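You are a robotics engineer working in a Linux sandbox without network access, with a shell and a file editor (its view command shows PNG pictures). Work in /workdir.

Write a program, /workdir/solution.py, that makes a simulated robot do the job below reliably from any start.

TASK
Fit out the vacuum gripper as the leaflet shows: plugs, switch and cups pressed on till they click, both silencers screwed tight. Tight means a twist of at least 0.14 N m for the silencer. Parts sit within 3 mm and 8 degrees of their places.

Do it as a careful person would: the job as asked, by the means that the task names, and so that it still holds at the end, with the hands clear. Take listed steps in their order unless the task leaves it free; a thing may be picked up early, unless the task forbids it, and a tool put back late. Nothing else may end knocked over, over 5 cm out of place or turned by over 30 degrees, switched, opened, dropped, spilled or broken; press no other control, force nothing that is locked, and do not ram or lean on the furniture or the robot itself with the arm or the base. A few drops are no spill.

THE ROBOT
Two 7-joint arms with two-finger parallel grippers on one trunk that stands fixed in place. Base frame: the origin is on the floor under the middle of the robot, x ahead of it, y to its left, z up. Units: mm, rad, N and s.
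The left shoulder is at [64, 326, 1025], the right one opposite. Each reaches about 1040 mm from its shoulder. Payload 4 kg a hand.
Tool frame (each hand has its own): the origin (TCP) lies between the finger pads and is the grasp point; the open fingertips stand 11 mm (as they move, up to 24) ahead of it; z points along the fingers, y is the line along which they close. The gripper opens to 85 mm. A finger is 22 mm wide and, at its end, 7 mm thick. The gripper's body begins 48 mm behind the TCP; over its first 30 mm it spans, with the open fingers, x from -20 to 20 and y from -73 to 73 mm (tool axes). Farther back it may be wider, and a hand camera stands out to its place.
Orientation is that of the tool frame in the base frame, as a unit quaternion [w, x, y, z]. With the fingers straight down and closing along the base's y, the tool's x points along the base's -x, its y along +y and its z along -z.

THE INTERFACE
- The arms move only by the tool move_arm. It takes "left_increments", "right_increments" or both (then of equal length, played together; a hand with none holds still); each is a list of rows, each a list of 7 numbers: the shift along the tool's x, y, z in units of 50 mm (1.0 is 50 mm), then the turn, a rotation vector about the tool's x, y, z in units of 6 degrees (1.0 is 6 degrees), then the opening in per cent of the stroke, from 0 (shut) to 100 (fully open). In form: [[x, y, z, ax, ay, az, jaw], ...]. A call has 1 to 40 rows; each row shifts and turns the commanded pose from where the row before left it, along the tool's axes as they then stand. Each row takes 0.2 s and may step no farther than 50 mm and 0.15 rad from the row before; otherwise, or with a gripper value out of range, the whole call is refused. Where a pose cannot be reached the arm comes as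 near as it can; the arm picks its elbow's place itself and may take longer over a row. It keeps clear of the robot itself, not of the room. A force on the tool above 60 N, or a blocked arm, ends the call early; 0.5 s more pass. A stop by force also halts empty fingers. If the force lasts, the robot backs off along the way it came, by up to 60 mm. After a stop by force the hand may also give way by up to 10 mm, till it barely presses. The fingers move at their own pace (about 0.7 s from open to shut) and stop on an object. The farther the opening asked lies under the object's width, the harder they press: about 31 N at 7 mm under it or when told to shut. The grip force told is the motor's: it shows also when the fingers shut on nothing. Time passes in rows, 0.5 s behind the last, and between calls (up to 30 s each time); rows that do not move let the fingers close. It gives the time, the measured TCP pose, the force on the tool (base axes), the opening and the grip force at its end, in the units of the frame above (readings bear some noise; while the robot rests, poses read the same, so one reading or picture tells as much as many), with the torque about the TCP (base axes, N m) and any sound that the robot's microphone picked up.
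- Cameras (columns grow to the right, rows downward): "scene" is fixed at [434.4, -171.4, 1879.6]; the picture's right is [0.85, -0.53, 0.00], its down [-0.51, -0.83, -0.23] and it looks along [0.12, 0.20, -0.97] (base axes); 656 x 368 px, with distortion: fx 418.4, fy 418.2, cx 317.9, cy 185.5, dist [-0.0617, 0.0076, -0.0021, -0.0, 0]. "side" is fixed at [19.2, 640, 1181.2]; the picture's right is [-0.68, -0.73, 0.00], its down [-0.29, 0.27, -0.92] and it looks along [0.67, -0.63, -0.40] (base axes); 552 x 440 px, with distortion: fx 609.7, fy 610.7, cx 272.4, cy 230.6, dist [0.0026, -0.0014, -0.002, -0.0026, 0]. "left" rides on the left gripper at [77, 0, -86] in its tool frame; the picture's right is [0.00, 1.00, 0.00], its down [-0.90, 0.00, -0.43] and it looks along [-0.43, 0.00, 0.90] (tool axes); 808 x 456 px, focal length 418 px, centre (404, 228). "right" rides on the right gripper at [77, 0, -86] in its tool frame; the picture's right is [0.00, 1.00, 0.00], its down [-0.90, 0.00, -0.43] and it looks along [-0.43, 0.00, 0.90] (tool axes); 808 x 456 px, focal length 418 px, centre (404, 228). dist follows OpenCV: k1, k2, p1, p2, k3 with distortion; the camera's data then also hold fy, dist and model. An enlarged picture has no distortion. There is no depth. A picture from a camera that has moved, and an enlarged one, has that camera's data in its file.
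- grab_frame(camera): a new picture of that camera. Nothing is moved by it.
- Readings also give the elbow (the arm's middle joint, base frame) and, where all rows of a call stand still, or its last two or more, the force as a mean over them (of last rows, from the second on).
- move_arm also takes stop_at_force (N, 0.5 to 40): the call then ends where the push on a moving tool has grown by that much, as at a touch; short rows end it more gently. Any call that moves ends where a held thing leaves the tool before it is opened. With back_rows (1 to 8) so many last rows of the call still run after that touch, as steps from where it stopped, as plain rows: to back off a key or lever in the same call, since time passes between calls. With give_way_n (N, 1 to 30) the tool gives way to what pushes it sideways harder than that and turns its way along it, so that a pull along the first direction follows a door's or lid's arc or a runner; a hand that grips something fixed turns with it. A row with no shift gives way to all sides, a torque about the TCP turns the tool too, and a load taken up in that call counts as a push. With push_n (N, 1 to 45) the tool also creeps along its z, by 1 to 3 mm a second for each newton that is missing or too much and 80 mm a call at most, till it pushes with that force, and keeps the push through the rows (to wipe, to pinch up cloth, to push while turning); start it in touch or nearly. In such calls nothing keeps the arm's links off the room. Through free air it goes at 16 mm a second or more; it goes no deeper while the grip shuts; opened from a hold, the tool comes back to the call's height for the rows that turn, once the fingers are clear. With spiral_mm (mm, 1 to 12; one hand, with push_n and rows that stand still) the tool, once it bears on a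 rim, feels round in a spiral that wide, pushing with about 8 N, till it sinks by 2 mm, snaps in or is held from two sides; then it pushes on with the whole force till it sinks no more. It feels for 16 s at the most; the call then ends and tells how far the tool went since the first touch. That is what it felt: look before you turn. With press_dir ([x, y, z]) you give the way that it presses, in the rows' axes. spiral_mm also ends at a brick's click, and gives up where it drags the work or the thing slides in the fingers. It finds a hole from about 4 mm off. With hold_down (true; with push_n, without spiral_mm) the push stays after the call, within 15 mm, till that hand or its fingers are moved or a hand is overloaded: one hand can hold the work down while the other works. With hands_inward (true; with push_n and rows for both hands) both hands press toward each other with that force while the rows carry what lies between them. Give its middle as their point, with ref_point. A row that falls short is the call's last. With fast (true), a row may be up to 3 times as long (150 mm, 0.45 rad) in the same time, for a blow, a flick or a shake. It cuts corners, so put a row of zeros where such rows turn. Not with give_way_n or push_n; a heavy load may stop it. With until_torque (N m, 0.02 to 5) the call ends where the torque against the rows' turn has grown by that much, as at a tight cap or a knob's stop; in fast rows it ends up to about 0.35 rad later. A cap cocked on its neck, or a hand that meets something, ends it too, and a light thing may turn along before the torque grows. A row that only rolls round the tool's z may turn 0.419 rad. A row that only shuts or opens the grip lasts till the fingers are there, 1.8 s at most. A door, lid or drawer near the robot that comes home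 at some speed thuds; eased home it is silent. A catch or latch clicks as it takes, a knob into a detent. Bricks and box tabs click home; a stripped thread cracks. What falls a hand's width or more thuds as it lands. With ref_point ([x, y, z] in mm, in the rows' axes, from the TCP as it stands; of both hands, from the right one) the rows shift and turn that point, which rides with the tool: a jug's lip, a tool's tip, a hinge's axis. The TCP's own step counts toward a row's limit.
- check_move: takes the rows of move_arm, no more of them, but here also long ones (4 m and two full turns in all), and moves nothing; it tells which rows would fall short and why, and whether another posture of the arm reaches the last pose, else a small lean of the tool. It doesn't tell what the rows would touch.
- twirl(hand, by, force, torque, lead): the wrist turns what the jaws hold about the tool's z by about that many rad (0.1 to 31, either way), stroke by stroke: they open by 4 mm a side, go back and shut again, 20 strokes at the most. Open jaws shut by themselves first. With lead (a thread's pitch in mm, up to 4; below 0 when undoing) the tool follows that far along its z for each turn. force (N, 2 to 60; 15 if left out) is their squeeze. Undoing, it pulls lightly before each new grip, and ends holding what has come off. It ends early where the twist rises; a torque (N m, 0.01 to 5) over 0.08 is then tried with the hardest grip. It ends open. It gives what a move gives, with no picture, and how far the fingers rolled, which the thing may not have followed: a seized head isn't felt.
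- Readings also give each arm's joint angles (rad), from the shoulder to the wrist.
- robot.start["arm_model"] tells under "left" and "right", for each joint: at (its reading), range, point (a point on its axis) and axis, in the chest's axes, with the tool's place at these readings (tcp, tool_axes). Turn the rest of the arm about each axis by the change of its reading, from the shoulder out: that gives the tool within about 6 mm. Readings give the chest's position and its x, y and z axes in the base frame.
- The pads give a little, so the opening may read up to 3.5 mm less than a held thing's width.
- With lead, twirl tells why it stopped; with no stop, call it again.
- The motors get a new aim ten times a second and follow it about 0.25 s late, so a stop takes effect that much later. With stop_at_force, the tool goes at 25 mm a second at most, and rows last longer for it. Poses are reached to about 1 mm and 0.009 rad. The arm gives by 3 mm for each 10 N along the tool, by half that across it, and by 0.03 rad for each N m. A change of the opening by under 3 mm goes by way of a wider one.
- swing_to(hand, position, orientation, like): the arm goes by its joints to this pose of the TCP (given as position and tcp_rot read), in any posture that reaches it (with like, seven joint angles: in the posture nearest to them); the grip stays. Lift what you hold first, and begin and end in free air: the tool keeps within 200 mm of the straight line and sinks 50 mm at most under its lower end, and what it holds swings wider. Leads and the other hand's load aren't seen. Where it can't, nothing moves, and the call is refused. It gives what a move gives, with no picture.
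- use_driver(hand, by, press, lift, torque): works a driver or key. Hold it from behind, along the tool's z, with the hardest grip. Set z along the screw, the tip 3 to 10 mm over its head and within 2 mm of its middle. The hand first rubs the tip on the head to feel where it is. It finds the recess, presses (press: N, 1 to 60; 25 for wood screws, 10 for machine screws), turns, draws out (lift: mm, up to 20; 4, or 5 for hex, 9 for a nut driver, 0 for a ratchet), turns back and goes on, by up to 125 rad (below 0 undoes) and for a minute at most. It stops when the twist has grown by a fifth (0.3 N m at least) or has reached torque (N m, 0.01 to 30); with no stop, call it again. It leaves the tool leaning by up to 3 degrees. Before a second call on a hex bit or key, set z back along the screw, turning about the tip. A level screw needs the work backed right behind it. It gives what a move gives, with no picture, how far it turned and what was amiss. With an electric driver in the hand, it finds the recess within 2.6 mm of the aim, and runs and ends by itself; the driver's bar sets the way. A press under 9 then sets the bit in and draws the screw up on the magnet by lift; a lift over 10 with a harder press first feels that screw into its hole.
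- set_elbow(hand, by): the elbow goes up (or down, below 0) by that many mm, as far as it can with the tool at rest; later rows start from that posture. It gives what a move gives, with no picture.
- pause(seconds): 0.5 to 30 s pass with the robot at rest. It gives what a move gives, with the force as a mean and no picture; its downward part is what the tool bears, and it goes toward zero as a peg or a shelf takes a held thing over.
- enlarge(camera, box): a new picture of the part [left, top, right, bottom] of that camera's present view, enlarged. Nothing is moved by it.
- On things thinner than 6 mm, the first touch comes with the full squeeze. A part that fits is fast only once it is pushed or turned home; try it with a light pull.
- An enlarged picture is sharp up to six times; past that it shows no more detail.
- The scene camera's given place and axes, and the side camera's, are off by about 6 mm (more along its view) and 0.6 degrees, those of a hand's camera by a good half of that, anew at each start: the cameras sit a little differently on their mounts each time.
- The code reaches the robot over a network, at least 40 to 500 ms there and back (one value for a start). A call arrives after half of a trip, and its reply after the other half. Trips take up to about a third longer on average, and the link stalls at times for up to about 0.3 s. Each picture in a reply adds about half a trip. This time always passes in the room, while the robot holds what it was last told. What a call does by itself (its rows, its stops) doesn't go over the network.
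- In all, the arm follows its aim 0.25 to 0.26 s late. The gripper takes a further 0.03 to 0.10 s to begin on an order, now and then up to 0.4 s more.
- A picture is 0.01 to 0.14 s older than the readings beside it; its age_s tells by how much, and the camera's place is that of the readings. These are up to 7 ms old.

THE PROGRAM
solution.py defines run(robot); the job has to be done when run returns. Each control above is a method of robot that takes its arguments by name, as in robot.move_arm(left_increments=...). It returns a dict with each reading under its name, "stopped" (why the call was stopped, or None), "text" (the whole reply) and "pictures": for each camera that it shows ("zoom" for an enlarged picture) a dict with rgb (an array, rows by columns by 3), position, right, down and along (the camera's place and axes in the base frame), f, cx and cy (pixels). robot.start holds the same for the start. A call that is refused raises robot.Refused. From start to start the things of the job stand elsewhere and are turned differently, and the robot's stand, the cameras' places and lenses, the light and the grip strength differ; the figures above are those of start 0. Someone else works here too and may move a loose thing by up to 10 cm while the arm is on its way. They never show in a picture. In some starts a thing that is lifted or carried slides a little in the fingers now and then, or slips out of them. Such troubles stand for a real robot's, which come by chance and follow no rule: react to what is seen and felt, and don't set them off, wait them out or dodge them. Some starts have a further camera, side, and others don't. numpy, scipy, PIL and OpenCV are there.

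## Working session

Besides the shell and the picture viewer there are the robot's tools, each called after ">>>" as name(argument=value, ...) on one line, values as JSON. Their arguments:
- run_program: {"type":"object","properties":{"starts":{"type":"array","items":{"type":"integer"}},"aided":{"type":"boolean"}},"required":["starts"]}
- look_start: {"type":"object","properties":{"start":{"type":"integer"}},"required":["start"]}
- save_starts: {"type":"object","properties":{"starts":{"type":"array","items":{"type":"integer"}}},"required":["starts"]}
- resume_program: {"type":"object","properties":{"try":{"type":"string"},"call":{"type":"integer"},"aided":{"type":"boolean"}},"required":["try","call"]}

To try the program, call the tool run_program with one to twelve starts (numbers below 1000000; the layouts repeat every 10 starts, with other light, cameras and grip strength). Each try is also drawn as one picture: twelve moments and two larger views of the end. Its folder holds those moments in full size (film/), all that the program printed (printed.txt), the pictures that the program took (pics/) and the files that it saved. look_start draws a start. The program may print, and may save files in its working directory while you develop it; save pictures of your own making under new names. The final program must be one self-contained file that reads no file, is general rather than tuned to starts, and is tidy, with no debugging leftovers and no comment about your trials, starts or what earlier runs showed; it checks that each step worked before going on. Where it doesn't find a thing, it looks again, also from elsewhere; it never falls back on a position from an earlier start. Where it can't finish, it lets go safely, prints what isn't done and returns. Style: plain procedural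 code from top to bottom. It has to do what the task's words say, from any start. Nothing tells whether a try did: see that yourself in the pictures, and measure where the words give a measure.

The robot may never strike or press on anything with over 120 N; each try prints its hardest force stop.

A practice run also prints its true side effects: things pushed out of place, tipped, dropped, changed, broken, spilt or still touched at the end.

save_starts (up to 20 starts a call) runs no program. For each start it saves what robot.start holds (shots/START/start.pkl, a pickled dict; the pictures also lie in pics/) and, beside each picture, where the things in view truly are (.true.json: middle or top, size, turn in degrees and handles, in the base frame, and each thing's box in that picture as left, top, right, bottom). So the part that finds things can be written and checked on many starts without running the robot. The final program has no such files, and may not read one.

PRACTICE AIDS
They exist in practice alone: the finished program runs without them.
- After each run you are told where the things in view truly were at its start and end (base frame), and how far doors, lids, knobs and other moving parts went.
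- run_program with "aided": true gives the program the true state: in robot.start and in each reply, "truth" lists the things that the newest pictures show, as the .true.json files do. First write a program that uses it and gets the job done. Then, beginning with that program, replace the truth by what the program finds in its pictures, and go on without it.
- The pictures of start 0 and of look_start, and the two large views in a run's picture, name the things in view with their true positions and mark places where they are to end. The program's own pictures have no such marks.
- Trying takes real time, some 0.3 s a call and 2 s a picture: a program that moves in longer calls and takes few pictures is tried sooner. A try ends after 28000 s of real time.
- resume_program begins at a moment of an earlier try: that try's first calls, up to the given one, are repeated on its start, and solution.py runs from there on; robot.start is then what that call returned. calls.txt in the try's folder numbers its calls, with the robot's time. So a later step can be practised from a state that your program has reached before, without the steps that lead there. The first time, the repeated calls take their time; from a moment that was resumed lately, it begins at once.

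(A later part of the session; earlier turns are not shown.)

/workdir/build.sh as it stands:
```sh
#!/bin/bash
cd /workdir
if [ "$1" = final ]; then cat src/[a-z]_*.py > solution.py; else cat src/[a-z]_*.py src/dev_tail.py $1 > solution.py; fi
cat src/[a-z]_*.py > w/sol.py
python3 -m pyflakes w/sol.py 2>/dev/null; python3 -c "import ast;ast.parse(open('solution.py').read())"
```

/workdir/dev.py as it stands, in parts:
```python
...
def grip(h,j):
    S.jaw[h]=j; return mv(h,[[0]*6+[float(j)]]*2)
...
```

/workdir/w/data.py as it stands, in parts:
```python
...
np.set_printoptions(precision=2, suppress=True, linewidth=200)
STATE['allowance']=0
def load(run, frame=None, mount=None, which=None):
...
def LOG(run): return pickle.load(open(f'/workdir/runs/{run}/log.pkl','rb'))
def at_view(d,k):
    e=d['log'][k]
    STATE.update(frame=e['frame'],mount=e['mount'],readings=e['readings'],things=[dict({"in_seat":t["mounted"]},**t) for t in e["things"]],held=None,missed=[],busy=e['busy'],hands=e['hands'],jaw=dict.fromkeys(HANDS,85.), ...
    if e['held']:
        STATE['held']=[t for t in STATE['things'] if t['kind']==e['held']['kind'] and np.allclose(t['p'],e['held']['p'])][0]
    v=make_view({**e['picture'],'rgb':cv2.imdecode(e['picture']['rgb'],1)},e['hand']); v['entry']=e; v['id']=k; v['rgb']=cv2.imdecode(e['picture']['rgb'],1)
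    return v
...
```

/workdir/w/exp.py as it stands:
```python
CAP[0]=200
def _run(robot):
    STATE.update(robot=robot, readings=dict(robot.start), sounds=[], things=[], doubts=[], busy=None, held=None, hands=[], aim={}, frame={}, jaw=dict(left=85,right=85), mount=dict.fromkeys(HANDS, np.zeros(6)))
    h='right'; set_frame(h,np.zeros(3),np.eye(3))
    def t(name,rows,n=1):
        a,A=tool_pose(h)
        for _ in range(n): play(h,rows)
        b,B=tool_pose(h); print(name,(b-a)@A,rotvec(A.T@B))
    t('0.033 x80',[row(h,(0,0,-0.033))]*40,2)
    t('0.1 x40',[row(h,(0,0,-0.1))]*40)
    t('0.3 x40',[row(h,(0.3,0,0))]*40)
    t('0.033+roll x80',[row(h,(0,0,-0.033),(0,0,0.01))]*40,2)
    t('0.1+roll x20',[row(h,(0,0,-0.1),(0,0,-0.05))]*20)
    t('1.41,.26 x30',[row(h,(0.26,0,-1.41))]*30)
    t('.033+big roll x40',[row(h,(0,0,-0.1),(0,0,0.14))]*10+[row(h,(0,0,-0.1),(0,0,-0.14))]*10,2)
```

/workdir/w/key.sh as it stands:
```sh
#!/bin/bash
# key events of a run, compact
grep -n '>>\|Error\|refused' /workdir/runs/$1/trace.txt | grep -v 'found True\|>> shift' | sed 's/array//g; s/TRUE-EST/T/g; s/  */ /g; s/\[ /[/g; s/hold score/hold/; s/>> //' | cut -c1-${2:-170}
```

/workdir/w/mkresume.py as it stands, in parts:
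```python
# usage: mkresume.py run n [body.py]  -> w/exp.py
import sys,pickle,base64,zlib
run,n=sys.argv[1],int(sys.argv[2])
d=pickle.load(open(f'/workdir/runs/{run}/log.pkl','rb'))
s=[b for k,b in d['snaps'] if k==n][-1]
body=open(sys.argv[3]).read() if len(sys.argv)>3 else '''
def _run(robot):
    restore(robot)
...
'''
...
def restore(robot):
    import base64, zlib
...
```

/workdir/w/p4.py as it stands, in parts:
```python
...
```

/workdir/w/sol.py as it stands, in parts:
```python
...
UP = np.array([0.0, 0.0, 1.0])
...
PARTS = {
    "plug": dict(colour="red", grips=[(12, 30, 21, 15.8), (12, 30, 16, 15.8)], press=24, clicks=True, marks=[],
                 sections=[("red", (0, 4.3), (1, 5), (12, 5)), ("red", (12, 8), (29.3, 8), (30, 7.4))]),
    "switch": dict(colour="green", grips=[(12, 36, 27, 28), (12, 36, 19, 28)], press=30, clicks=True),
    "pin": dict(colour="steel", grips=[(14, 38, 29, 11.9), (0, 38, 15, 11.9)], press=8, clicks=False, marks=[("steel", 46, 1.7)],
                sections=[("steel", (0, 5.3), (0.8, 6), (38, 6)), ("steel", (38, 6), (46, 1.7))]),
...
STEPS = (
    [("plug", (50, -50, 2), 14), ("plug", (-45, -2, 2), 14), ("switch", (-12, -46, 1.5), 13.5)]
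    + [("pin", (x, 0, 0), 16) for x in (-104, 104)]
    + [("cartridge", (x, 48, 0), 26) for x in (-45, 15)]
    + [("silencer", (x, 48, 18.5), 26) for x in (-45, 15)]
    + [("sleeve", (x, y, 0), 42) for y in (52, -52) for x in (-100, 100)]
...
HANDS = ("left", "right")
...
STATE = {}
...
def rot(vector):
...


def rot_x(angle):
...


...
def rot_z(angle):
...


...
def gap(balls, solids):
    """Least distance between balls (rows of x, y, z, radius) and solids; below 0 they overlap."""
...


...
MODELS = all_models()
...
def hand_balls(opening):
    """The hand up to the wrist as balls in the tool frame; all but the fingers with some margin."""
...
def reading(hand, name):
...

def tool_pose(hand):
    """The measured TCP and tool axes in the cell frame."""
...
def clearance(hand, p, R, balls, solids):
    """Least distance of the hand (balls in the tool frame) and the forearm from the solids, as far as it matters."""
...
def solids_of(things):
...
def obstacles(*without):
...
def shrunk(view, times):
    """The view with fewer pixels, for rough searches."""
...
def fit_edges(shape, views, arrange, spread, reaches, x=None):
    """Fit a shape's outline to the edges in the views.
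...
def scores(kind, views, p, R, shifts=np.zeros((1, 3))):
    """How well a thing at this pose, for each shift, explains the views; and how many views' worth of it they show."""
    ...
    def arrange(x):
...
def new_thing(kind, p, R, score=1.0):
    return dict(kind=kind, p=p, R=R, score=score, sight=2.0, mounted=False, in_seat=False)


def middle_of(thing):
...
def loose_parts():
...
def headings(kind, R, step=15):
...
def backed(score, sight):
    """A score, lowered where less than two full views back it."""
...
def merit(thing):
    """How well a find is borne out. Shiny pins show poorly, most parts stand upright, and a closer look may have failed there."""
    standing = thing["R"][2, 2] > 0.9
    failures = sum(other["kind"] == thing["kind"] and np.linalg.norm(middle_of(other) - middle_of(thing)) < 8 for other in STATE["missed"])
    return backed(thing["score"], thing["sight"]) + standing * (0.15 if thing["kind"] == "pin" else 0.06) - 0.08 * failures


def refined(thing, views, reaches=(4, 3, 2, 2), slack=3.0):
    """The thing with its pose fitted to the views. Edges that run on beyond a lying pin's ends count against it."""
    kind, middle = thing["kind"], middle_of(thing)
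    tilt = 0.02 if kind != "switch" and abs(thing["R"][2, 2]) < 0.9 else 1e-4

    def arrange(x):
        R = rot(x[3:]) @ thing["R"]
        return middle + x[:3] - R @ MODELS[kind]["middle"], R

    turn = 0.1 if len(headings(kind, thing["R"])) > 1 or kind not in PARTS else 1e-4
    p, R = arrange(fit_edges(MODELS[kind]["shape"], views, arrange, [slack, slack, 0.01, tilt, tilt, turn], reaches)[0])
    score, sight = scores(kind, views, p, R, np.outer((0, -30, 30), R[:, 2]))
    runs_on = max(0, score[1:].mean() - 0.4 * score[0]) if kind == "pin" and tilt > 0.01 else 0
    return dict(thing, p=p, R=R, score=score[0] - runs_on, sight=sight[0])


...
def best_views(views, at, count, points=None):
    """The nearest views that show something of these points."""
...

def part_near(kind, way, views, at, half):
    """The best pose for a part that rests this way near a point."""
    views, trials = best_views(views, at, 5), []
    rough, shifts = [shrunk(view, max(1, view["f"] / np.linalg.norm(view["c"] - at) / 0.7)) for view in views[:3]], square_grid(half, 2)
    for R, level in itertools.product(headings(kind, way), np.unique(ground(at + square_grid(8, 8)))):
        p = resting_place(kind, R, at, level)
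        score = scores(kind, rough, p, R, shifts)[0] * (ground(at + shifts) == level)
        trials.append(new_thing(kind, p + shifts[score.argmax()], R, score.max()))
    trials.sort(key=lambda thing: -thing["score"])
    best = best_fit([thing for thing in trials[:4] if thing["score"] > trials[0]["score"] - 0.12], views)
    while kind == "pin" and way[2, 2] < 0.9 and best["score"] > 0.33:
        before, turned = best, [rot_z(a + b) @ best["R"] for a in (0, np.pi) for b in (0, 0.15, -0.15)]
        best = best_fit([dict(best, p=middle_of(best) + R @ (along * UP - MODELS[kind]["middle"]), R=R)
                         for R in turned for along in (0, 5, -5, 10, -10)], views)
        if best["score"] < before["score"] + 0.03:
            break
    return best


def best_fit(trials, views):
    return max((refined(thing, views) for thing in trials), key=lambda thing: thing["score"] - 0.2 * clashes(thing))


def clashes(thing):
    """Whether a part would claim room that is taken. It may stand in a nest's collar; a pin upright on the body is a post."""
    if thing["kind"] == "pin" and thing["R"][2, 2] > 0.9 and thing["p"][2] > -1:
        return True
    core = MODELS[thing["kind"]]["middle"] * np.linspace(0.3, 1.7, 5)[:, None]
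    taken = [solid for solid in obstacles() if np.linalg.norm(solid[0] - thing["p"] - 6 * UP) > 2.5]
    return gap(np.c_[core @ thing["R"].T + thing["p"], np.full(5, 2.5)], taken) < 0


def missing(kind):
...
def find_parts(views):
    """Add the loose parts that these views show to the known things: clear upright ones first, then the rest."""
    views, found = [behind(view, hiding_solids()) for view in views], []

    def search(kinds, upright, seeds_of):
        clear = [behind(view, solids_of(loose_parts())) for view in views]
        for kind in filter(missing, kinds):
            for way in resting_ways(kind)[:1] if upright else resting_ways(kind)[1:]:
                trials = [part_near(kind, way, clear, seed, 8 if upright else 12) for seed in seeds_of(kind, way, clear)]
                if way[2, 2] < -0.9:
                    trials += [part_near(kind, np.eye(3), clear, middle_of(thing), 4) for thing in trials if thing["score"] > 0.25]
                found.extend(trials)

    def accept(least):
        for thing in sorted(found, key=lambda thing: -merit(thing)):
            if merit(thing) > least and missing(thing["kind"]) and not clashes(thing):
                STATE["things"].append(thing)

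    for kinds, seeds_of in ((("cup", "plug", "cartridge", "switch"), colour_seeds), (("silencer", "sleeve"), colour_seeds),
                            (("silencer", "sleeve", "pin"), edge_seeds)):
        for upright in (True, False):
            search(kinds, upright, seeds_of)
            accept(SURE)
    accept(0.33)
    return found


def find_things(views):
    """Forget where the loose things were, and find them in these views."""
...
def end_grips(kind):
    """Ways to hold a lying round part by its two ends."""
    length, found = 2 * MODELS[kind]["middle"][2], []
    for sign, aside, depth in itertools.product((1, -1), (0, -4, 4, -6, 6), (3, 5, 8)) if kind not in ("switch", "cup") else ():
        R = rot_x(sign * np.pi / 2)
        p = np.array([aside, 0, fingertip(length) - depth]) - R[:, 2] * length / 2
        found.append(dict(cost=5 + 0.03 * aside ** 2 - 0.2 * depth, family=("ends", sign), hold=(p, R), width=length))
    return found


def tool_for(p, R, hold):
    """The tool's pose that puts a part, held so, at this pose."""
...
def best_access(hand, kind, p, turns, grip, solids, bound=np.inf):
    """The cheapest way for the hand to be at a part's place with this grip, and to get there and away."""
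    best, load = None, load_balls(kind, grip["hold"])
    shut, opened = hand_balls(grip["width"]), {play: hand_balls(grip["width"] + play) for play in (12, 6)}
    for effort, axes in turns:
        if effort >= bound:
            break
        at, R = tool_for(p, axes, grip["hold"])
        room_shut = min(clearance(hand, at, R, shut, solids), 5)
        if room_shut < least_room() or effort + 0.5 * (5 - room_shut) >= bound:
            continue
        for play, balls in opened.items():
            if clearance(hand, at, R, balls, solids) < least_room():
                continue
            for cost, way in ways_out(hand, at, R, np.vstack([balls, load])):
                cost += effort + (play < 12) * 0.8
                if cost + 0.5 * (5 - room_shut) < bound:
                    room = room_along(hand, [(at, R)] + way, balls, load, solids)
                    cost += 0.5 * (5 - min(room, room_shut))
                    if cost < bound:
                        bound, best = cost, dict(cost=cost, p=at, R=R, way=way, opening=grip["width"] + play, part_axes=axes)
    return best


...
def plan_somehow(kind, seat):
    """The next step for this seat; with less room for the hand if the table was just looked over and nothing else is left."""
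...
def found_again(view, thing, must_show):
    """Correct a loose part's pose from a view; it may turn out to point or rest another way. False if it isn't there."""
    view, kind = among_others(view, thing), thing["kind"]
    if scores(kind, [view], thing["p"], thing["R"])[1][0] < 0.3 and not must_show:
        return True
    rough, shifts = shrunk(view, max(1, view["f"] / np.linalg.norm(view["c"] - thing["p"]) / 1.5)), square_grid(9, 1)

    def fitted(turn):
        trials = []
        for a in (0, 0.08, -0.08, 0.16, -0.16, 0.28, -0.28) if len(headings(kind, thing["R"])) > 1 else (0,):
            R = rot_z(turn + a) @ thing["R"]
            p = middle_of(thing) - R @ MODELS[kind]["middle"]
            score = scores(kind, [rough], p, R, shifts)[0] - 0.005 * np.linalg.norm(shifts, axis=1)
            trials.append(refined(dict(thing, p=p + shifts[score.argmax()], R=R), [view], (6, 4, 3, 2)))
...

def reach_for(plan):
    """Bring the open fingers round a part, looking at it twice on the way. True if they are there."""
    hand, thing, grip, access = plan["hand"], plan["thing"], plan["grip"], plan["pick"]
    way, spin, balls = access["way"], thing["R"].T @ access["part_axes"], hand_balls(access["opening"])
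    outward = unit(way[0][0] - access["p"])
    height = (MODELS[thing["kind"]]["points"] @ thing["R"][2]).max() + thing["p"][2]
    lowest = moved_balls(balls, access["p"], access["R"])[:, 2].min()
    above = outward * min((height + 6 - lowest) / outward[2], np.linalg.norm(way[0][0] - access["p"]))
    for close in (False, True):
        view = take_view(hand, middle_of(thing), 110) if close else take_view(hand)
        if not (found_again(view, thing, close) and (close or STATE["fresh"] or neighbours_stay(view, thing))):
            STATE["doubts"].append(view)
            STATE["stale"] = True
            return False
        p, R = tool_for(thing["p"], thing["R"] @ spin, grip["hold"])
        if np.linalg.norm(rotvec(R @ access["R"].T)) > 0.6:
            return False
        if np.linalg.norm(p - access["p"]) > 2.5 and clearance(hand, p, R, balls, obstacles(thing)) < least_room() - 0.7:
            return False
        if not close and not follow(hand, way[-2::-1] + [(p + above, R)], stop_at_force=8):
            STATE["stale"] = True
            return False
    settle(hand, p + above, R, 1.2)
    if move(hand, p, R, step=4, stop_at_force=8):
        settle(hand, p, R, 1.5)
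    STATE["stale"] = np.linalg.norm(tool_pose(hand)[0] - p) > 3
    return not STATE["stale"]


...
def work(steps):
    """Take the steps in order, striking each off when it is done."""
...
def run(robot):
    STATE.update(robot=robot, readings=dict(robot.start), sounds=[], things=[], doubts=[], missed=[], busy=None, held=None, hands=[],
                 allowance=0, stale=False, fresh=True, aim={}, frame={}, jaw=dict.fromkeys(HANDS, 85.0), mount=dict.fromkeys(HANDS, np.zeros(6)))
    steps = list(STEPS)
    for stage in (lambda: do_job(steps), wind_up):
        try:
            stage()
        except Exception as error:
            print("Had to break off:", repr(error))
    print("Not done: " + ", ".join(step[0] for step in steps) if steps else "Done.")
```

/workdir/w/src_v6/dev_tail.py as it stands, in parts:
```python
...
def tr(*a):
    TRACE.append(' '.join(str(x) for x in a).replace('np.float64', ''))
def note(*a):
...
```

View /workdir/w/o.png

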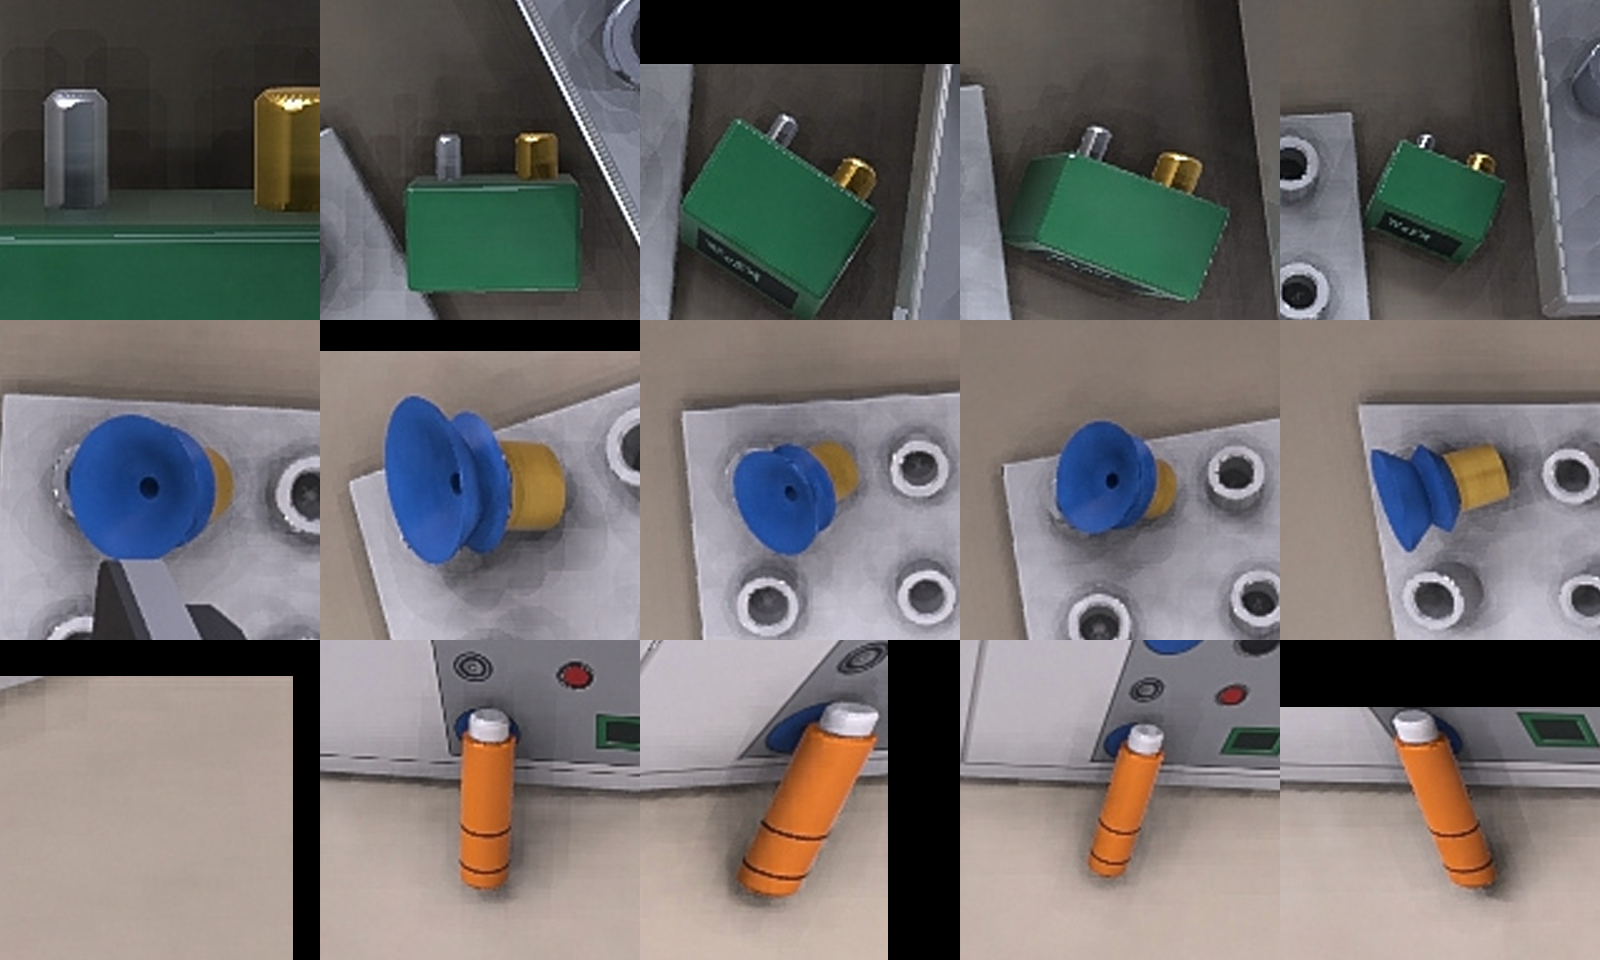

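```bash
cd /workdir && for s in 150 151 152 153 154 155 157 158 159; do echo "== $s"; w/key.sh 024_start$s 150 | grep -B1 -A1 "PICK FAILED\|home part\|home None\|NEIGH\|\] None" | grep -v "things\|^--" | cut -c1-140 | head -24; done; cat w/p5.py; cat w/t8.py
```

```text
== 150
145:PLAN call 144 plug [-45. -2. 2.] None
146:PLAN call 144 plug [-45. -2. 2.] ('plug', ([92., -24., 8.]), 'right', ('ends', 1), ([4. , 15. , 20.7]), 'c8.4', 'STAGE [13. -147. -42.]'
1014:LOST cup
1015:PICK FAILED
1142:PLAN call 1042 cup [100. -52. 30.] None
1143:PLAN call 1042 cup [100. -52. 30.] None
1144:PLAN call 1042 cup [100. -52. 30.] None
== 151
1048:rise 0.5 score 0.89 T [0. -0. 0.2] tilt 0
1050:PLAN call 920 cup [100. -52. 30.] None
1079:PLAN call 959 cup [100. -52. 30.] None
1080:PLAN call 959 cup [100. -52. 30.] None
1081:PLAN call 959 cup [100. -52. 30.] None
== 152
513:SCREWED True [-45. 48. 14.]
514:PLAN call 450 silencer [15. 48. 18.5] None
863:rise 2.5 score 0.62 T [0.8 -0.9 -0.3] tilt 0
865:PLAN call 763 sleeve [100. -52. 0.] None
881:PLAN call 783 sleeve [100. -52. 0.] None
882:PLAN call 783 sleeve [100. -52. 0.] ('sleeve', ([-124., 145., -39.]), 'left', ('ends', -1), ([0. , -15. , 20.7]), 'c9.9', 'STAGE [-28. -
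== 153
248:rise 0.5 score 0.58 T [1.2 -0.6 -0.1] tilt 0
250:PLAN call 235 pin [104. 0. 0.] None
282:PLAN call 277 pin [104. 0. 0.] None
283:PLAN call 277 pin [104. 0. 0.] ('pin', ([-103., -9., 5.]), 'right', (0, -70), ([19.3, 0. , 32.4]), 'c11.2', 'STAGE [-31. -140. -44.]')
294:PICK FAILED
327:PLAN call 329 pin [104. 0. 0.] None
328:PLAN call 329 pin [104. 0. 0.] ('pin', ([-102., -12., 6.]), 'right', (0, -70), ([19.3, 0. , 32.4]), 'c11.9', 'STAGE [-31. -140. -44.]')
409:PLAN call 414 pin [104. 0. 0.] ('pin', ([104., -190., -44.]), 'right', (0, -90), ([25. , 0. , 22.5]), 'c2.0', 'STAGE [-31. -140. -44.]')
418:PICK FAILED
419:PLAN call 421 pin [104. 0. 0.] ('pin', ([139., -205., -45.]), 'right', (0, -90), ([15. , 0. , 22.5]), 'c2.6', 'STAGE [-31. -140. -44.]')
491:caught True
492:home part way depth 16 off [0.8 -1. -3.4] []
497:rise 3.5 score 0.77 T [1.2 -0. -0.1] tilt 0
515:hold n90 0.42 T [0.6 -3.1 -3.9] tilt 1
540:home part way depth 16 off [0.3 2.1 3.4] []
545:rise -1.5 score 0.57 T [0.8 -0.8 -0.2] tilt 0
1259:rise 4.0 score 0.42 T [0.8 -0.7 -0.2] tilt 0
1261:PLAN call 1162 cup [100. -52. 30.] None
1294:PLAN call 1205 cup [100. -52. 30.] None
1295:PLAN call 1205 cup [100. -52. 30.] None
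1296:PLAN call 1205 cup [100. -52. 30.] None
== 154
566:PLAN call 511 silencer [15. 48. 18.5] ('silencer', ([-99., -171., -35.]), 'right', (0, -45), ([16.7, 0. , 36.5]), 'c6.5', 'seat')
571:PICK FAILED
572:PLAN call 515 silencer [15. 48. 18.5] ('silencer', ([-104., -170., -34.]), 'right', (0, -90), ([14. , 0. , 14.8]), 'c0.5', 'STAGE [0. -1
914:LOST sleeve
915:PICK FAILED
919:rise -1.5 score 0.68 
1225:LOST cup
1226:PICK FAILED
1310:PLAN call 1219 cup [-100. -52. 30.] None
1311:PLAN call 1219 cup [-100. -52. 30.] None
1312:PLAN call 1219 cup [-100. -52. 30.] None
== 155
215:found False pin [239.9 139.5 -50. ] score 0.25 sight 1.00 T [0.1 0.3 0.5] tilt 0
217:PICK FAILED
423:LOST cartridge
424:PICK FAILED
1179:rise 0.0 score 0.86 
1181:PLAN call 1064 cup [100. -52. 30.] None
1210:PLAN call 1103 cup [100. -52. 30.] None
1211:PLAN call 1103 cup [100. -52. 30.] None
1212:PLAN call 1103 cup [100. -52. 30.] None
== 157
491:PLAN call 497 switch [-12. -46. 1.5] None
492:PLAN call 497 switch [-12. -46. 1.5] None
493:PLAN call 497 switch [-12. -46. 1.5] None
== 158
41:found False plug [188.2 -73.1 -44. ] score 0.00 sight 0.76 T [-26. 67.1 0.2] tilt 0
43:PICK FAILED
551:hold n90 0.92 T [-0.1 -0. 3. ] tilt 2
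564:home part way depth 7.5 off [-1.6 0.4 -2.7] []
569:rise -0.5 score 0.66 T [-1.3 -0.3 0.7] tilt 0
945:PLAN call 843 cup [-100. -52. 30.] None
946:PLAN call 843 cup [-100. -52. 30.] ('cup', ([-50., 30., 12.]), 'right', (0, -70), ([38.1, 0. , 27.9]), 'c8.6', 'STAGE [183. 136. -39.]')
956:PICK FAILED
960:rise None score 0.00 T [36.7 70.7 -30.8] tilt 79
989:PLAN call 892 cup [-100. -52. 30.] None
990:PLAN call 892 cup [-100. -52. 30.] ('cup', ([-49., 30., 12.]), 'right', (0, -70), ([38.1, 0. , 27.9]), 'c8.6', 'STAGE [183. 136. -39.]')
1050:rise 2.0 score 0.73 T [-1.5 -0. 0.2] tilt 0
1052:PLAN call 947 cup [100. -52. 30.] None
1081:PLAN call 986 cup [100. -52. 30.] None
1082:PLAN call 986 cup [100. -52. 30.] None
1083:PLAN call 986 cup [100. -52. 30.] None
== 159
71:found False plug [-140.3 -42.7 -50. ] score 0.00 sight 1.00 T [-6.8 -46.6 -7.2] tilt 90
73:PICK FAILED
707:PLAN call 720 cartridge [15. 48. 0.] None
708:PLAN call 720 cartridge [15. 48. 0.] None
709:PLAN call 720 cartridge [15. 48. 0.] None
from p4 import *
for run,kind,seat in (('022_start146','cartridge',(15,48,0)),('022_start142','cup',(100,-52,30)),('020_start122','plug',(-45,-2,2))):
    d,ths=last(run,kind); STATE['fresh']=True; t0=time.time()
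    plan=plan_somehow(kind,np.array(seat,float))
    print(run,STATE['allowance'],plan and (plan['thing']['kind'],plan['hand'],plan['grip']['family'],plan['grip']['hold'][0].round(1),round(plan['cost'],1),plan['to_seat'],plan['pick']['R'][2].round(2),plan['pick']['opening'],plan['goal'][0].round(),clearance(plan['hand'],plan['pick']['p'],plan['pick']['R'],hand_balls(plan['pick']['opening']),obstacles(plan['thing']))),round(time.time()-t0))
from data import *
rng=np.random.default_rng(int(sys.argv[1])); T0=time.time(); LIM=float(sys.argv[2])
cal=pickle.load(open('/workdir/w/cal011.pkl','rb'))
cases=[(k,j) for k in PARTS for j in range(1,len(resting_ways(k)))]
if len(sys.argv)>3: cases=[c for c in cases if c[0]=="switch" and (c[1]==5)==(sys.argv[3]=="u")]
rng.shuffle(cases)
for kind,j in itertools.cycle(cases):
    if time.time()-T0>LIM: break
    j=int(j); i=int(rng.integers(10)); fr,mo=cal[i]
    things=[dict(t,in_seat=False) for t in pickle.load(open(f'things{i}.pkl','rb'))]
    STATE.update(frame=fr,mount=mo,things=things,held=None,busy='right',hands=['right','left'] if i in(0,2,3) else ['right'])
    n=[s[0] for s in STEPS].index(kind)
    for k,seat,_ in STEPS[:n]:
        t=[t for t in loose_parts() if t['kind']==k][0]; t.update(p=np.array(seat,float),R=np.eye(3),mounted=True,in_seat=True)
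    same=[t for t in things if t['kind']==kind]
    STATE['things']=[t for t in things if t['kind']!=kind]
    onbody=rng.random()<0.4
    for _ in range(999):
        at=np.r_[rng.uniform([-110,-60],[110,60]) if onbody else rng.uniform([-300,-190],[330,170]),0]
        lv=ground(at[None])[0]
        R=rot_z(rng.uniform(0,7))@resting_ways(kind)[j]; p=resting_place(kind,R,at,lv)
        if (lv==0)==onbody and gap(np.c_[MODELS[kind]['points']@R.T+p+UP*.5,np.zeros(len(MODELS[kind]['points']))],obstacles())>0 and gap(np.array([[*(at[:2]),lv+8,3]]),obstacles())>0: break
    th=new_thing(kind,p,R); STATE['things'].append(th); out=[]; t=time.time(); ok=False
    for _ in range(6):
        pl=plan_step(kind,np.array(STEPS[n][1],float))
        if not pl: out.append('NO PLAN'); break
        out.append('%s%s%s'%('' if pl['thing'] is th else '['+pl['thing']['kind']+']',pl['hand'][0],pl['grip']['family']))
        pl['thing']['p'],pl['thing']['R']=pl['goal']; pl['thing']['p'][2]=resting_place(pl['thing']['kind'],pl['goal'][1],at,TABLE)[2]
        if pl['to_seat']: ok=True; break
    print('ok  ' if ok else 'FAIL',i,kind,j,np.r_[at[:2],lv].round(),R[:,2].round(1),' '.join(out),'%.0fs'%(time.time()-t),flush=True)
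```

```bash
cd /workdir && python3 - <<'E'
def sub(f,a,b):
    s=open(f).read(); assert s.count(a)==1,(f,a,s.count(a)); open(f,'w').write(s.replace(a,b))
f='src/f_things.py'
sub(f,'sight=2.0, mounted=False, in_seat=False)','sight=2.0, leaning=False, mounted=False, in_seat=False)')
sub(f,'''    """How well a find is borne out. Shiny pins show poorly, most parts stand upright, and a closer look may have failed there."""
    standing = thing["R"][2, 2] > 0.9
''','''    """How well a find is borne out. Shiny pins show poorly, most parts stand, few lean, and a closer look may have failed there."""
    favour = -0.15 if thing["leaning"] else (thing["R"][2, 2] > 0.9) * (0.15 if thing["kind"] == "pin" else 0.06)
''')
sub(f,'''+ standing * (0.15 if thing["kind"] == "pin" else 0.06) - 0.08''','+ favour - 0.08')
sub(f,'''    tilt = 0.02 if kind != "switch" and abs(thing["R"][2, 2]) < 0.9 else 1e-4
''','''    tilt = 0.02 if kind != "switch" and abs(thing["R"][2, 2]) < 0.9 else 1e-4
    turn = 0.1 if len(headings(kind, thing["R"])) > 1 or kind not in PARTS else 1e-4
    spread = [slack] * 3 + [0.1] * 3 if thing["leaning"] and len(views) > 1 else [slack, slack, 0.01, tilt, tilt, turn]
''')
sub(f,'''    turn = 0.1 if len(headings(kind, thing["R"])) > 1 or kind not in PARTS else 1e-4
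    p, R = arrange(fit_edges(MODELS[kind]["shape"], views, arrange, [slack, slack, 0.01, tilt, tilt, turn], reaches)[0])''',
'''    p, R = arrange(fit_edges(MODELS[kind]["shape"], views, arrange, spread, reaches)[0])''')
sub(f,'''def part_near(kind, way, views, at, half):''','''def rough_view(view, at, detail):
    """The view with no more than so many pixels to a millimetre at this point."""
    return shrunk(view, max(1, view["f"] / np.linalg.norm(view["c"] - at) / detail))


def part_near(kind, way, views, at, half):''')
sub(f,'''[shrunk(view, max(1, view["f"] / np.linalg.norm(view["c"] - at) / 0.7)) for view in views[:3]]''','[rough_view(view, at, 0.7) for view in views[:3]]')
sub(f,'''def best_fit(trials, views):''','''def leaning_near(thing, views):
    """The best pose near this one for a part that may lean on something: it is tipped and shifted in ever smaller steps."""
    kind, views = thing["kind"], best_views(views, middle_of(thing), 5)
    rough = [rough_view(view, middle_of(thing), 0.7) for view in views[:4]]
    for step, reach in ((0.7, 12), (0.5, 9), (0.3, 6), (0.15, 3)):
        shifts, trials = np.array(list(itertools.product(np.linspace(-reach, reach, 9), repeat=3))), []
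        for turn in itertools.product((0, step, -step), repeat=3 if kind == "switch" else 2):
            R = thing["R"] @ rot((*turn, 0)[:3])
            p = middle_of(thing) - R @ MODELS[kind]["middle"]
            score = backed(*scores(kind, rough, p, R, shifts))
            trials.append(dict(thing, p=p + shifts[score.argmax()], R=R, score=score.max(), leaning=True))
        thing = max(trials, key=lambda trial: trial["score"])
    return refined(thing, views)


def best_fit(trials, views):''')
sub(f,'''    accept(0.33)
''','''    for kind in filter(missing, PARTS):
        unused = sorted((thing for thing in found if thing["kind"] == kind and not overlaps(thing, solids_of(loose_parts()))), key=merit)
        found.extend(leaning_near(thing, views) for thing in unused[-8:])
    accept(0.33)
''')
sub(f,'''    core = MODELS[thing["kind"]]["middle"] * np.linspace(0.3, 1.7, 5)[:, None]
    taken = [solid for solid in obstacles() if np.linalg.norm(solid[0] - thing["p"] - 6 * UP) > 2.5]
    return gap(np.c_[core @ thing["R"].T + thing["p"], np.full(5, 2.5)], taken) < 0
''','''    return overlaps(thing, [solid for solid in obstacles() if np.linalg.norm(solid[0] - thing["p"] - 6 * UP) > 2.5])
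''')
sub(f,'''def clashes(thing):''','''def overlaps(thing, solids):
    core = MODELS[thing["kind"]]["middle"] * np.linspace(0.3, 1.7, 5)[:, None]
    return gap(np.c_[core @ thing["R"].T + thing["p"], np.full(5, 2.5)], solids) < 0


def clashes(thing):''')
f='src/h_work.py'
sub(f,'''shrunk(view, max(1, view["f"] / np.linalg.norm(view["c"] - thing["p"]) / 1.5))''','rough_view(view, thing["p"], 1.5)')
sub(f,'''def reach_for(plan):''','''def note_blocked(access):
    """The hand met something on its way to a part: other ways are to be favoured, after a new look."""
    STATE["blocked"].append((access["p"], access["R"]))
    STATE["stale"] = True


def reach_for(plan):''')
sub(f,'''stop_at_force=8):
            STATE["stale"] = True
            return False
''','''stop_at_force=8):
            note_blocked(access)
            return False
''')
sub(f,'''    STATE["stale"] = np.linalg.norm(tool_pose(hand)[0] - p) > 3
    return not STATE["stale"]
''','''    if np.linalg.norm(tool_pose(hand)[0] - p) > 3:
        note_blocked(access)
        return False
    return True
''')
f='src/g_plan.py'
sub(f,'''        at, R = tool_for(p, axes, grip["hold"])
        room_shut''','''        at, R = tool_for(p, axes, grip["hold"])
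        effort += 4 * sum(np.linalg.norm(at - tried) < 8 and np.linalg.norm(R - tried_axes) < 0.3 for tried, tried_axes in STATE["blocked"])
        room_shut''')
sub(f,'''    """Ways to hold a lying round part by its two ends."""
    length, found = 2 * MODELS[kind]["middle"][2], []
    for sign, aside, depth in itertools.product((1, -1), (0, -4, 4, -6, 6), (3, 5, 8)) if kind not in ("switch", "cup") else ():
        R = rot_x(sign * np.pi / 2)
''','''    """Ways to hold a lying part by its two ends. A cup's hollow lip gives no such hold."""
    length, spins, found = 2 * MODELS[kind]["middle"][2], {"switch": 16, "cup": 0}.get(kind, 1), []
    for sign, spin, aside, depth in itertools.product((1, -1), range(spins), (0, -4, 4, -6, 6), (3, 5, 8)):
        R = rot_x(sign * np.pi / 2) @ rot_z(spin * np.pi / 8)
''')
sub(f,'family=("ends", sign)','family=("ends", sign, spin)')
f='src/z_run.py'
sub(f,'''doubts=[], missed=[], busy=None, held=None, hands=[],
                 allowance=0, stale=False, fresh=True, aim={}, frame={}, jaw=dict.fromkeys(HANDS, 85.0), mount=dict.fromkeys(HANDS, np.zeros(6)))''',
'''doubts=[], missed=[], blocked=[],
                 busy=None, held=None, hands=[], allowance=0, stale=False, fresh=True, aim={}, frame={},
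                 jaw=dict.fromkeys(HANDS, 85.0), mount=dict.fromkeys(HANDS, np.zeros(6)))''')
sub('w/data.py',"STATE['allowance']=0","STATE.update(allowance=0,blocked=[])")
sub('w/data.py','{"in_seat":t["mounted"]}','{"in_seat":t["mounted"],"leaning":False}')
E
cat src/[a-z]_*.py > w/sol.py; python3 -m pyflakes w/sol.py; cat > w/u7.py <<'E'
from data import *
for run,kind,seat in (('024_start158','cup',(100,-52,30)),('024_start159','cartridge',(15,48,0)),('024_start156','switch',(-12,-46,1.5))):
    d=LOG(run); n=len(d['log'])
    if kind=='switch': n=42
    for m in (6,13):
        vs=[at_view(d,k) for k in range(n-13,n-13+m)]; t0=time.time()
        found=find_things(vs); print(run,m,'%.0fs'%(time.time()-t0),{k:missing(k) for k in PARTS if missing(k)})
        print('   ',[(t['kind'],middle_of(t).round().tolist(),round(float(np.degrees(np.arccos(t['R'][2,2])))),round(float(t['score']),2),bool(any(t is u for u in STATE['things']))) for t in found if t['leaning'] and t['score']>.3])
    STATE['fresh']=True; STATE['blocked']=[]
    for _ in range(3 if kind=='switch' else 1):
        t0=time.time(); plan=plan_somehow(kind,np.array(seat,float))
        print('  plan',STATE['allowance'],plan and (plan['thing']['kind'],plan['hand'],plan['grip']['family'],plan['grip']['hold'][0].round(1),round(plan['cost'],1),plan['to_seat'],plan['pick']['R'][2].round(2),plan['pick']['opening'],plan['goal'][0].round(),clearance(plan['hand'],plan['pick']['p'],plan['pick']['R'],hand_balls(plan['pick']['opening']),obstacles(plan['thing']))),round(time.time()-t0))
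        if plan: note_blocked(plan['pick'])
E
cd w && python3 u7.py | sed 's/np.float64//g; s/array//g'
```

```text
024_start158 6 2s {}
    [('cup', [-246.0, -6.0, -24.0], 42, 0.71, False), ('cup', [-246.0, -6.0, -24.0], 42, 0.73, True)]
024_start158 13 4s {}
    [('cup', [-246.0, -6.0, -24.0], 41, 0.73, False), ('cup', [-246.0, -6.0, -24.0], 42, 0.74, True)]
  plan 0 ('cup', 'right', (0, 10), ([-5.6,  0. , 42.5]), (0.9), True, ([-0.51,  0.13, -0.85]), 49.2, ([100., -52.,  30.]), 6.389226772557875) 0
024_start159 6 19s {'silencer': 1, 'cup': 1}
    [('cartridge', [109.0, 173.0, -29.0], 53, 0.73, False), ('cartridge', [109.0, 173.0, -29.0], 53, 0.77, True), ('silencer', [-348.0, -211.0, -16.0], 57, 0.67, False), ('silencer', [105.0, -201.0, -54.0], 28, 0.68, False), ('silencer', [104.0, -202.0, -52.0], 145, 0.63, False), ('silencer', [112.0, -207.0, -41.0], 73, 0.51, False), ('sleeve', [99.0, -66.0, -56.0], 76, 0.33, False), ('sleeve', [-367.0, -214.0, -50.0], 44, 0.35, False), ('sleeve', [27.0, -62.0, -48.0], 70, 0.62, False), ('sleeve', [96.0, -200.0, -51.0], 155, 0.74, False), ('sleeve', [101.0, -196.0, -55.0], 4, 0.85, False), ('sleeve', [-422.0, -155.0, -67.0], 82, 0.62, False), ('sleeve', [110.0, -193.0, -35.0], 1, 0.84, False), ('sleeve', [110.0, -193.0, -35.0], 1, 0.84, False)]
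024_start159 13 5s {}
    [('cartridge', [109.0, 173.0, -30.0], 53, 0.77, True), ('cartridge', [109.0, 173.0, -29.0], 53, 0.76, False)]
  plan 0 ('cartridge', 'right', (0, -90), ([22. ,  0. , 22.5]), (6.9), False, ([-0.6 ,  0.37, -0.71]), 26.1, ([200., 126., -43.]), 1.875926509857612) 1
024_start156 6 14s {}
    [('switch', [-150.0, -25.0, -36.0], 94, 0.54, False), ('switch', [-150.0, -25.0, -36.0], 93, 0.55, False), ('switch', [-152.0, -27.0, -38.0], 77, 0.33, False), ('switch', [-150.0, -25.0, -36.0], 93, 0.55, False)]
024_start156 13 9s {}
    []
  plan 0 ('switch', 'right', ('ends', 1, 15), ([ 0. , 18. , 18.1]), (4.9), False, ([-0.38,  0.  , -0.92]), (48.0), ([-207.,  136.,  -36.]), 5.279257387237296) 2
  plan 0 ('switch', 'right', ('ends', -1, 7), ([  0. , -18. ,  18.1]), (5.7), False, ([ 0.38, -0.  , -0.92]), (48.0), ([-207.,  136.,  -36.]), 5.279257387237269) 2
  plan 0 ('switch', 'right', ('ends', -1, 6), ([ -4. , -18. ,  20.1]), (7.3), False, ([ 0.71, -0.  , -0.71]), (48.0), ([-207.,  136.,  -36.]), 5.601441073393067) 2
python3.13: No module named pyflakes
```

```bash
cd /workdir && cmp solution.py w/solution_023.py && echo "solution.py = batch 023 build"; grep -n "leaning" src/*.py | cut -c1-170
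```

```text
solution.py = batch 023 build
src/b_geom.py:30:    """Fingers down, camera side toward yaw, the fingers leaning toward the camera side."""
src/f_things.py:6:    return dict(kind=kind, p=p, R=R, score=score, sight=2.0, leaning=False, mounted=False, in_seat=False)
src/f_things.py:59:    favour = -0.15 if thing["leaning"] else (thing["R"][2, 2] > 0.9) * (0.15 if thing["kind"] == "pin" else 0.06)
src/f_things.py:69:    spread = [slack] * 3 + [0.1] * 3 if thing["leaning"] and len(views) > 1 else [slack, slack, 0.01, tilt, tilt, turn]
src/f_things.py:186:def leaning_near(thing, views):
src/f_things.py:196:            trials.append(dict(thing, p=p + shifts[score.argmax()], R=R, score=score.max(), leaning=True))
src/f_things.py:246:        found.extend(leaning_near(thing, views) for thing in unused[-8:])
```

```bash
cd /workdir && python3 - <<'E'
def sub(f,a,b):
    s=open(f).read(); assert s.count(a)==1,(f,a,s.count(a)); open(f,'w').write(s.replace(a,b))
sub('src/f_things.py','''        found.extend(leaning_near(thing, views) for thing in unused[-8:])
''','''        found.extend(trial for trial in (leaning_near(thing, views) for thing in unused[-8:]) if trial["sight"] > 1.8)
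''')
E
cat > w/lint.py <<'E'
import ast,sys,builtins,symtable
src=open(sys.argv[1]).read(); tree=ast.parse(src); top=symtable.symtable(src,'s','exec')
defined={s.get_name() for s in top.get_symbols() if s.is_assigned() or s.is_imported()}
loads={n.id for n in ast.walk(tree) if isinstance(n,ast.Name) and isinstance(n.ctx,ast.Load)}
def walk(t):
    for s in t.get_symbols():
        if s.is_global() and s.is_referenced() and s.get_name() not in defined and not hasattr(builtins,s.get_name()): print('undefined',s.get_name(),'in',t.get_name())
    for c in t.get_children(): walk(c)
walk(top)
for n in defined-loads-{'run'}: print('unused global',n)
for f in ast.walk(tree):
    if isinstance(f,ast.FunctionDef):
        l={n.id for n in ast.walk(f) if isinstance(n,ast.Name) and isinstance(n.ctx,ast.Load)}
        st={n.id for n in ast.walk(f) if isinstance(n,ast.Name) and isinstance(n.ctx,ast.Store)}|{a.arg for a in f.args.args}
        if st-l-{'_'}: print('unused in',f.name,st-l-{'_'})
print('longest line',max(map(len,src.split('\n'))))
E
sed -i 's#python3 -m pyflakes w/sol.py 2>/dev/null#python3 w/lint.py w/sol.py#' build.sh
cat > w/body_stale.py <<'E'

def _run(robot):
    restore(robot)
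    h = STATE['busy']
    for t in STATE['things']: t.setdefault('leaning', False)
    STATE.update(blocked=[], stale=True, held=None)
    STATE['aim'][h] = tool_pose(h); STATE['jaw'][h] = reading(h, 'opening')
    steps = list(STEPS[sum(t['mounted'] for t in STATE['things']):][:1])
    work(steps)
    print('left', steps)
E
python3 w/mkresume.py 024_start156 99 w/body_stale.py && ./build.sh w/exp.py; cd w; (python3 t4.py 0 1 2 3 4 > t4a.txt 2>&1 &); python3 t4.py 5 6 7 8 9 > t4b.txt 2>&1; sleep 10; cat t4a.txt t4b.txt | cut -c1-250; python3 -c "
from data import *
for r in (156,158,159): print(r,[k for k,_ in LOG(f'024_start{r}')['snaps']])"; sed -n '170,179p' ../runs/024_start156/calls.txt
```

```text
unused in arm_places {'origin'}
unused in set_down {'R'}
unused in clear_the_view {'R'}
longest line 151
start 0 15.5s
   pin 0.67 e1.0 | pin 0.65 e1.2 | plu 0.49 e1.0
   missing {} best rest [('pin', 0.35, [-218.0, 143.0, -27.0]), ('pin', 0.33, [-36.0, -219.0, -27.0]), ('pin', 0.33, [-95.0, -154.0, -27.0])]
start 1 10.2s
   swi 0.82 e99.0 [450.  30. -32.] z[ 0. -0.  1.] | pin 0.72 e0.8 | pin 0.65 e1.0
   missing {} best rest [('pin', 0.37, [156.0, 224.0, -27.0]), ('pin', 0.37, [98.0, -77.0, -27.0]), ('pin', 0.35, [52.0, -173.0, -27.0])]
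start 2 12.8s
   swi 0.70 e99.0 [235.  90. -32.] z[0. 0. 1.] | pin 0.65 e1.5 | pin 0.62 e1.7
   missing {} best rest [('pin', 0.45, [242.0, -127.0, -27.0]), ('pin', 0.42, [-293.0, -163.0, -27.0]), ('pin', 0.42, [-298.0, -193.0, -27.0])]
start 3 27.2s
   swi 0.65 e99.0 [190.  46. -32.] z[0. 0. 1.] | sil 0.61 e1.2 | pin 0.66 e1.4 | pin 0.43 e98.9 [-86. -93. -44.] z[-1.  0. -0.]
   missing {} best rest [('pin', 0.43, [-14.0, -174.0, -27.0]), ('pin', 0.41, [236.0, -84.0, -38.0]), ('pin', 0.37, [123.0, 37.0, -44.0])]
start 4 8.8s
   swi 0.72 e99.0 [ 343. -115.  -32.] z[ 0. -0.  1.] | plu 0.58 e1.2 | pin 0.76 e1.6 | pin 0.67 e1.6
   missing {} best rest [('pin', 0.41, [-229.0, 126.0, -27.0]), ('pin', 0.4, [339.0, -140.0, -27.0]), ('pin', 0.33, [-296.0, -200.0, -27.0])]
start 5 26.3s
   swi 0.65 e99.0 [  91. -104.  -32.] z[ 0. -0.  1.] | car 0.62 e0.9 | pin 0.59 e0.6 | pin 0.68 e0.9
   missing {} best rest [('pin', 0.58, [83.0, -113.0, -44.0]), ('pin', 0.42, [195.0, -192.0, -27.0]), ('pin', 0.41, [12.0, -160.0, -44.0])]
start 6 12.5s
   swi 0.60 e99.0 [ 207. -134.  -29.] z[-0.1 -1.   0. ] | pin 0.75 e1.4 | pin 0.67 e0.8
   missing {} best rest [('pin', 0.28, [101.0, -79.0, -27.0]), ('pin', 0.27, [-110.0, -103.0, -27.0]), ('pin', 0.26, [216.0, -158.0, -27.0])]
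start 7 11.0s
   swi 0.70 e99.0 [ 194. -156.  -32.] z[-0. -0.  1.] | pin 0.80 e0.9 | pin 0.67 e0.3
   missing {} best rest [('pin', 0.35, [219.0, 237.0, -27.0]), ('pin', 0.29, [-287.0, -146.0, -27.0]), ('pin', 0.29, [226.0, -89.0, -21.0])]
start 8 26.3s
   swi 0.68 e99.0 [248. -28. -36.] z[ 1.  0. -0.] | sle 0.59 e0.6 | pin 0.68 e1.4 | pin 0.57 e1.3
   missing {} best rest [('pin', 0.45, [-217.0, 110.0, -44.0]), ('pin', 0.38, [54.0, 80.0, -44.0]), ('pin', 0.35, [-72.0, 79.0, -44.0])]
start 9 25.4s
   swi 0.70 e99.0 [ 349. -116.  -32.] z[ 0. -0.  1.] | sle 0.62 e1.4 | pin 0.53 e1.4 | pin 0.48 e1.4
   missing {} best rest [('pin', 0.45, [-127.0, 46.0, -44.0]), ('pin', 0.42, [-257.0, -88.0, -38.0]), ('pin', 0.41, [67.0, 82.0, -44.0])]
156 [34, 70, 99]
158 [35, 107, 135, 240, 271, 295, 334, 367, 397, 445, 515, 561, 596, 636, 662, 686, 751, 787, 947]
159 [35, 60, 273, 381, 467, 574, 603]
170 411.8 s grab_frame
171 416.1 s swing_to
172 417.5 s pause
173 418.0 s grab_frame
174 420.6 s swing_to
175 422.1 s pause
176 422.7 s grab_frame
177 444.5 s move_arm
178 446.8 s swing_to
179 448.2 s pause
```

>>> resume_program(try="024_start156", call=176, aided=true)

```text
start 156: the program ran to its end; ended at 704 s after 116 calls; force stops 0; side effects: none; picture: runs/025_start156/film.png
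truly, at the start (base frame, mm): spacer sleeve middle [430.0, -438.0, 755.0], turned 99.0 degrees; spacer sleeve middle [535.0, -274.0, 755.0], turned 158.0 degrees; spacer sleeve middle [368.0, -856.0, 755.0], turned -126.0 degrees; spacer sleeve middle [343.0, -756.0, 755.0], turned -83.0 degrees; pump cartridge middle [731.0, -439.0, 766.0], turned 113.0 degrees; locating pin middle [510.0, -680.0, 763.0], turned -133.0 degrees; pump cartridge middle [282.0, -478.0, 766.0], turned 38.0 degrees; locating pin middle [385.0, -414.0, 763.0], turned -3.0 degrees; suction cup middle [638.0, -352.0, 757.0], turned 29.0 degrees; suction cup middle [483.0, -327.0, 757.0], turned 10.0 degrees; suction cup middle [74.0, -818.0, 757.0], turned 128.0 degrees; suction cup middle [383.0, -499.0, 757.0], turned 77.0 degrees; silencer middle [645.0, -453.0, 762.0], turned -87.0 degrees; blanking plug middle [249.0, -503.0, 755.0], turned 0.0 degrees; silencer middle [301.0, -896.0, 762.0], turned 21.0 degrees; blanking plug middle [253.0, -649.0, 755.0], turned 86.0 degrees
truly, at the end (base frame, mm): spacer sleeve middle [430.0, -438.0, 755.0], turned 99.0 degrees; spacer sleeve middle [535.0, -274.0, 755.0], turned 158.0 degrees; spacer sleeve middle [368.0, -856.0, 755.0], turned -126.0 degrees; spacer sleeve middle [343.0, -756.0, 755.0], turned -83.0 degrees; pump cartridge middle [731.0, -439.0, 766.0], turned 113.0 degrees; locating pin middle [510.0, -680.0, 763.0], turned -133.0 degrees; pump cartridge middle [282.0, -478.0, 766.0], turned 38.0 degrees; locating pin middle [385.0, -414.0, 763.0], turned -3.0 degrees; suction cup middle [638.0, -352.0, 757.0], turned 29.0 degrees; suction cup middle [483.0, -327.0, 757.0], turned 10.0 degrees; suction cup middle [74.0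, -818.0, 757.0], turned 128.0 degrees; suction cup middle [383.0, -499.0, 757.0], turned 77.0 degrees; silencer middle [645.0, -453.0, 762.0], turned -87.0 degrees; blanking plug middle [444.0, -571.0, 807.0], turned 14.0 degrees; silencer middle [301.0, -896.0, 762.0], turned 21.0 degrees; blanking plug middle [343.0, -605.0, 807.0], turned 40.0 degrees
left []
cpu 24 calls 215 views 26 t 704 {'PLAN call': 3, 'STAGE': 2, '>> things': 2, 'spiral_mm': 1}
```

```bash
cd /workdir && w/key.sh 025_start156 150 | grep -v things; python3 w/mkresume.py 024_start159 603 w/body_stale.py && ./build.sh w/exp.py >/dev/null
```

```text
29:PLAN call 138 switch [-12. -46. 1.5] ('switch', ([-142., -9., -36.]), 'right', ('ends', 1, 15), ([0. , 18. , 18.1]), 'c4.9', 'STAGE [-207. 136. -36
47:hold n90 0.80 
52:PLAN call 160 switch [-12. -46. 1.5] ('switch', ([-209., 136., -36.]), 'right', (3, -45), ([15.1, 0. , 32.5]), 'c4.8', 'STAGE [420. 0. -50.]')
70:hold n90 0.87 
75:PLAN call 182 switch [-12. -46. 1.5] ('switch', ([420., 0., -50.]), 'right', (2, 0), ([0. , 0. , 35.9]), 'c0.5', 'seat')
92:hold n90 0.99 
106:home home depth 12.0 off [-1.4 -1.2 -0.7] ['snap']
111:rise 0.0 score 0.68 
```

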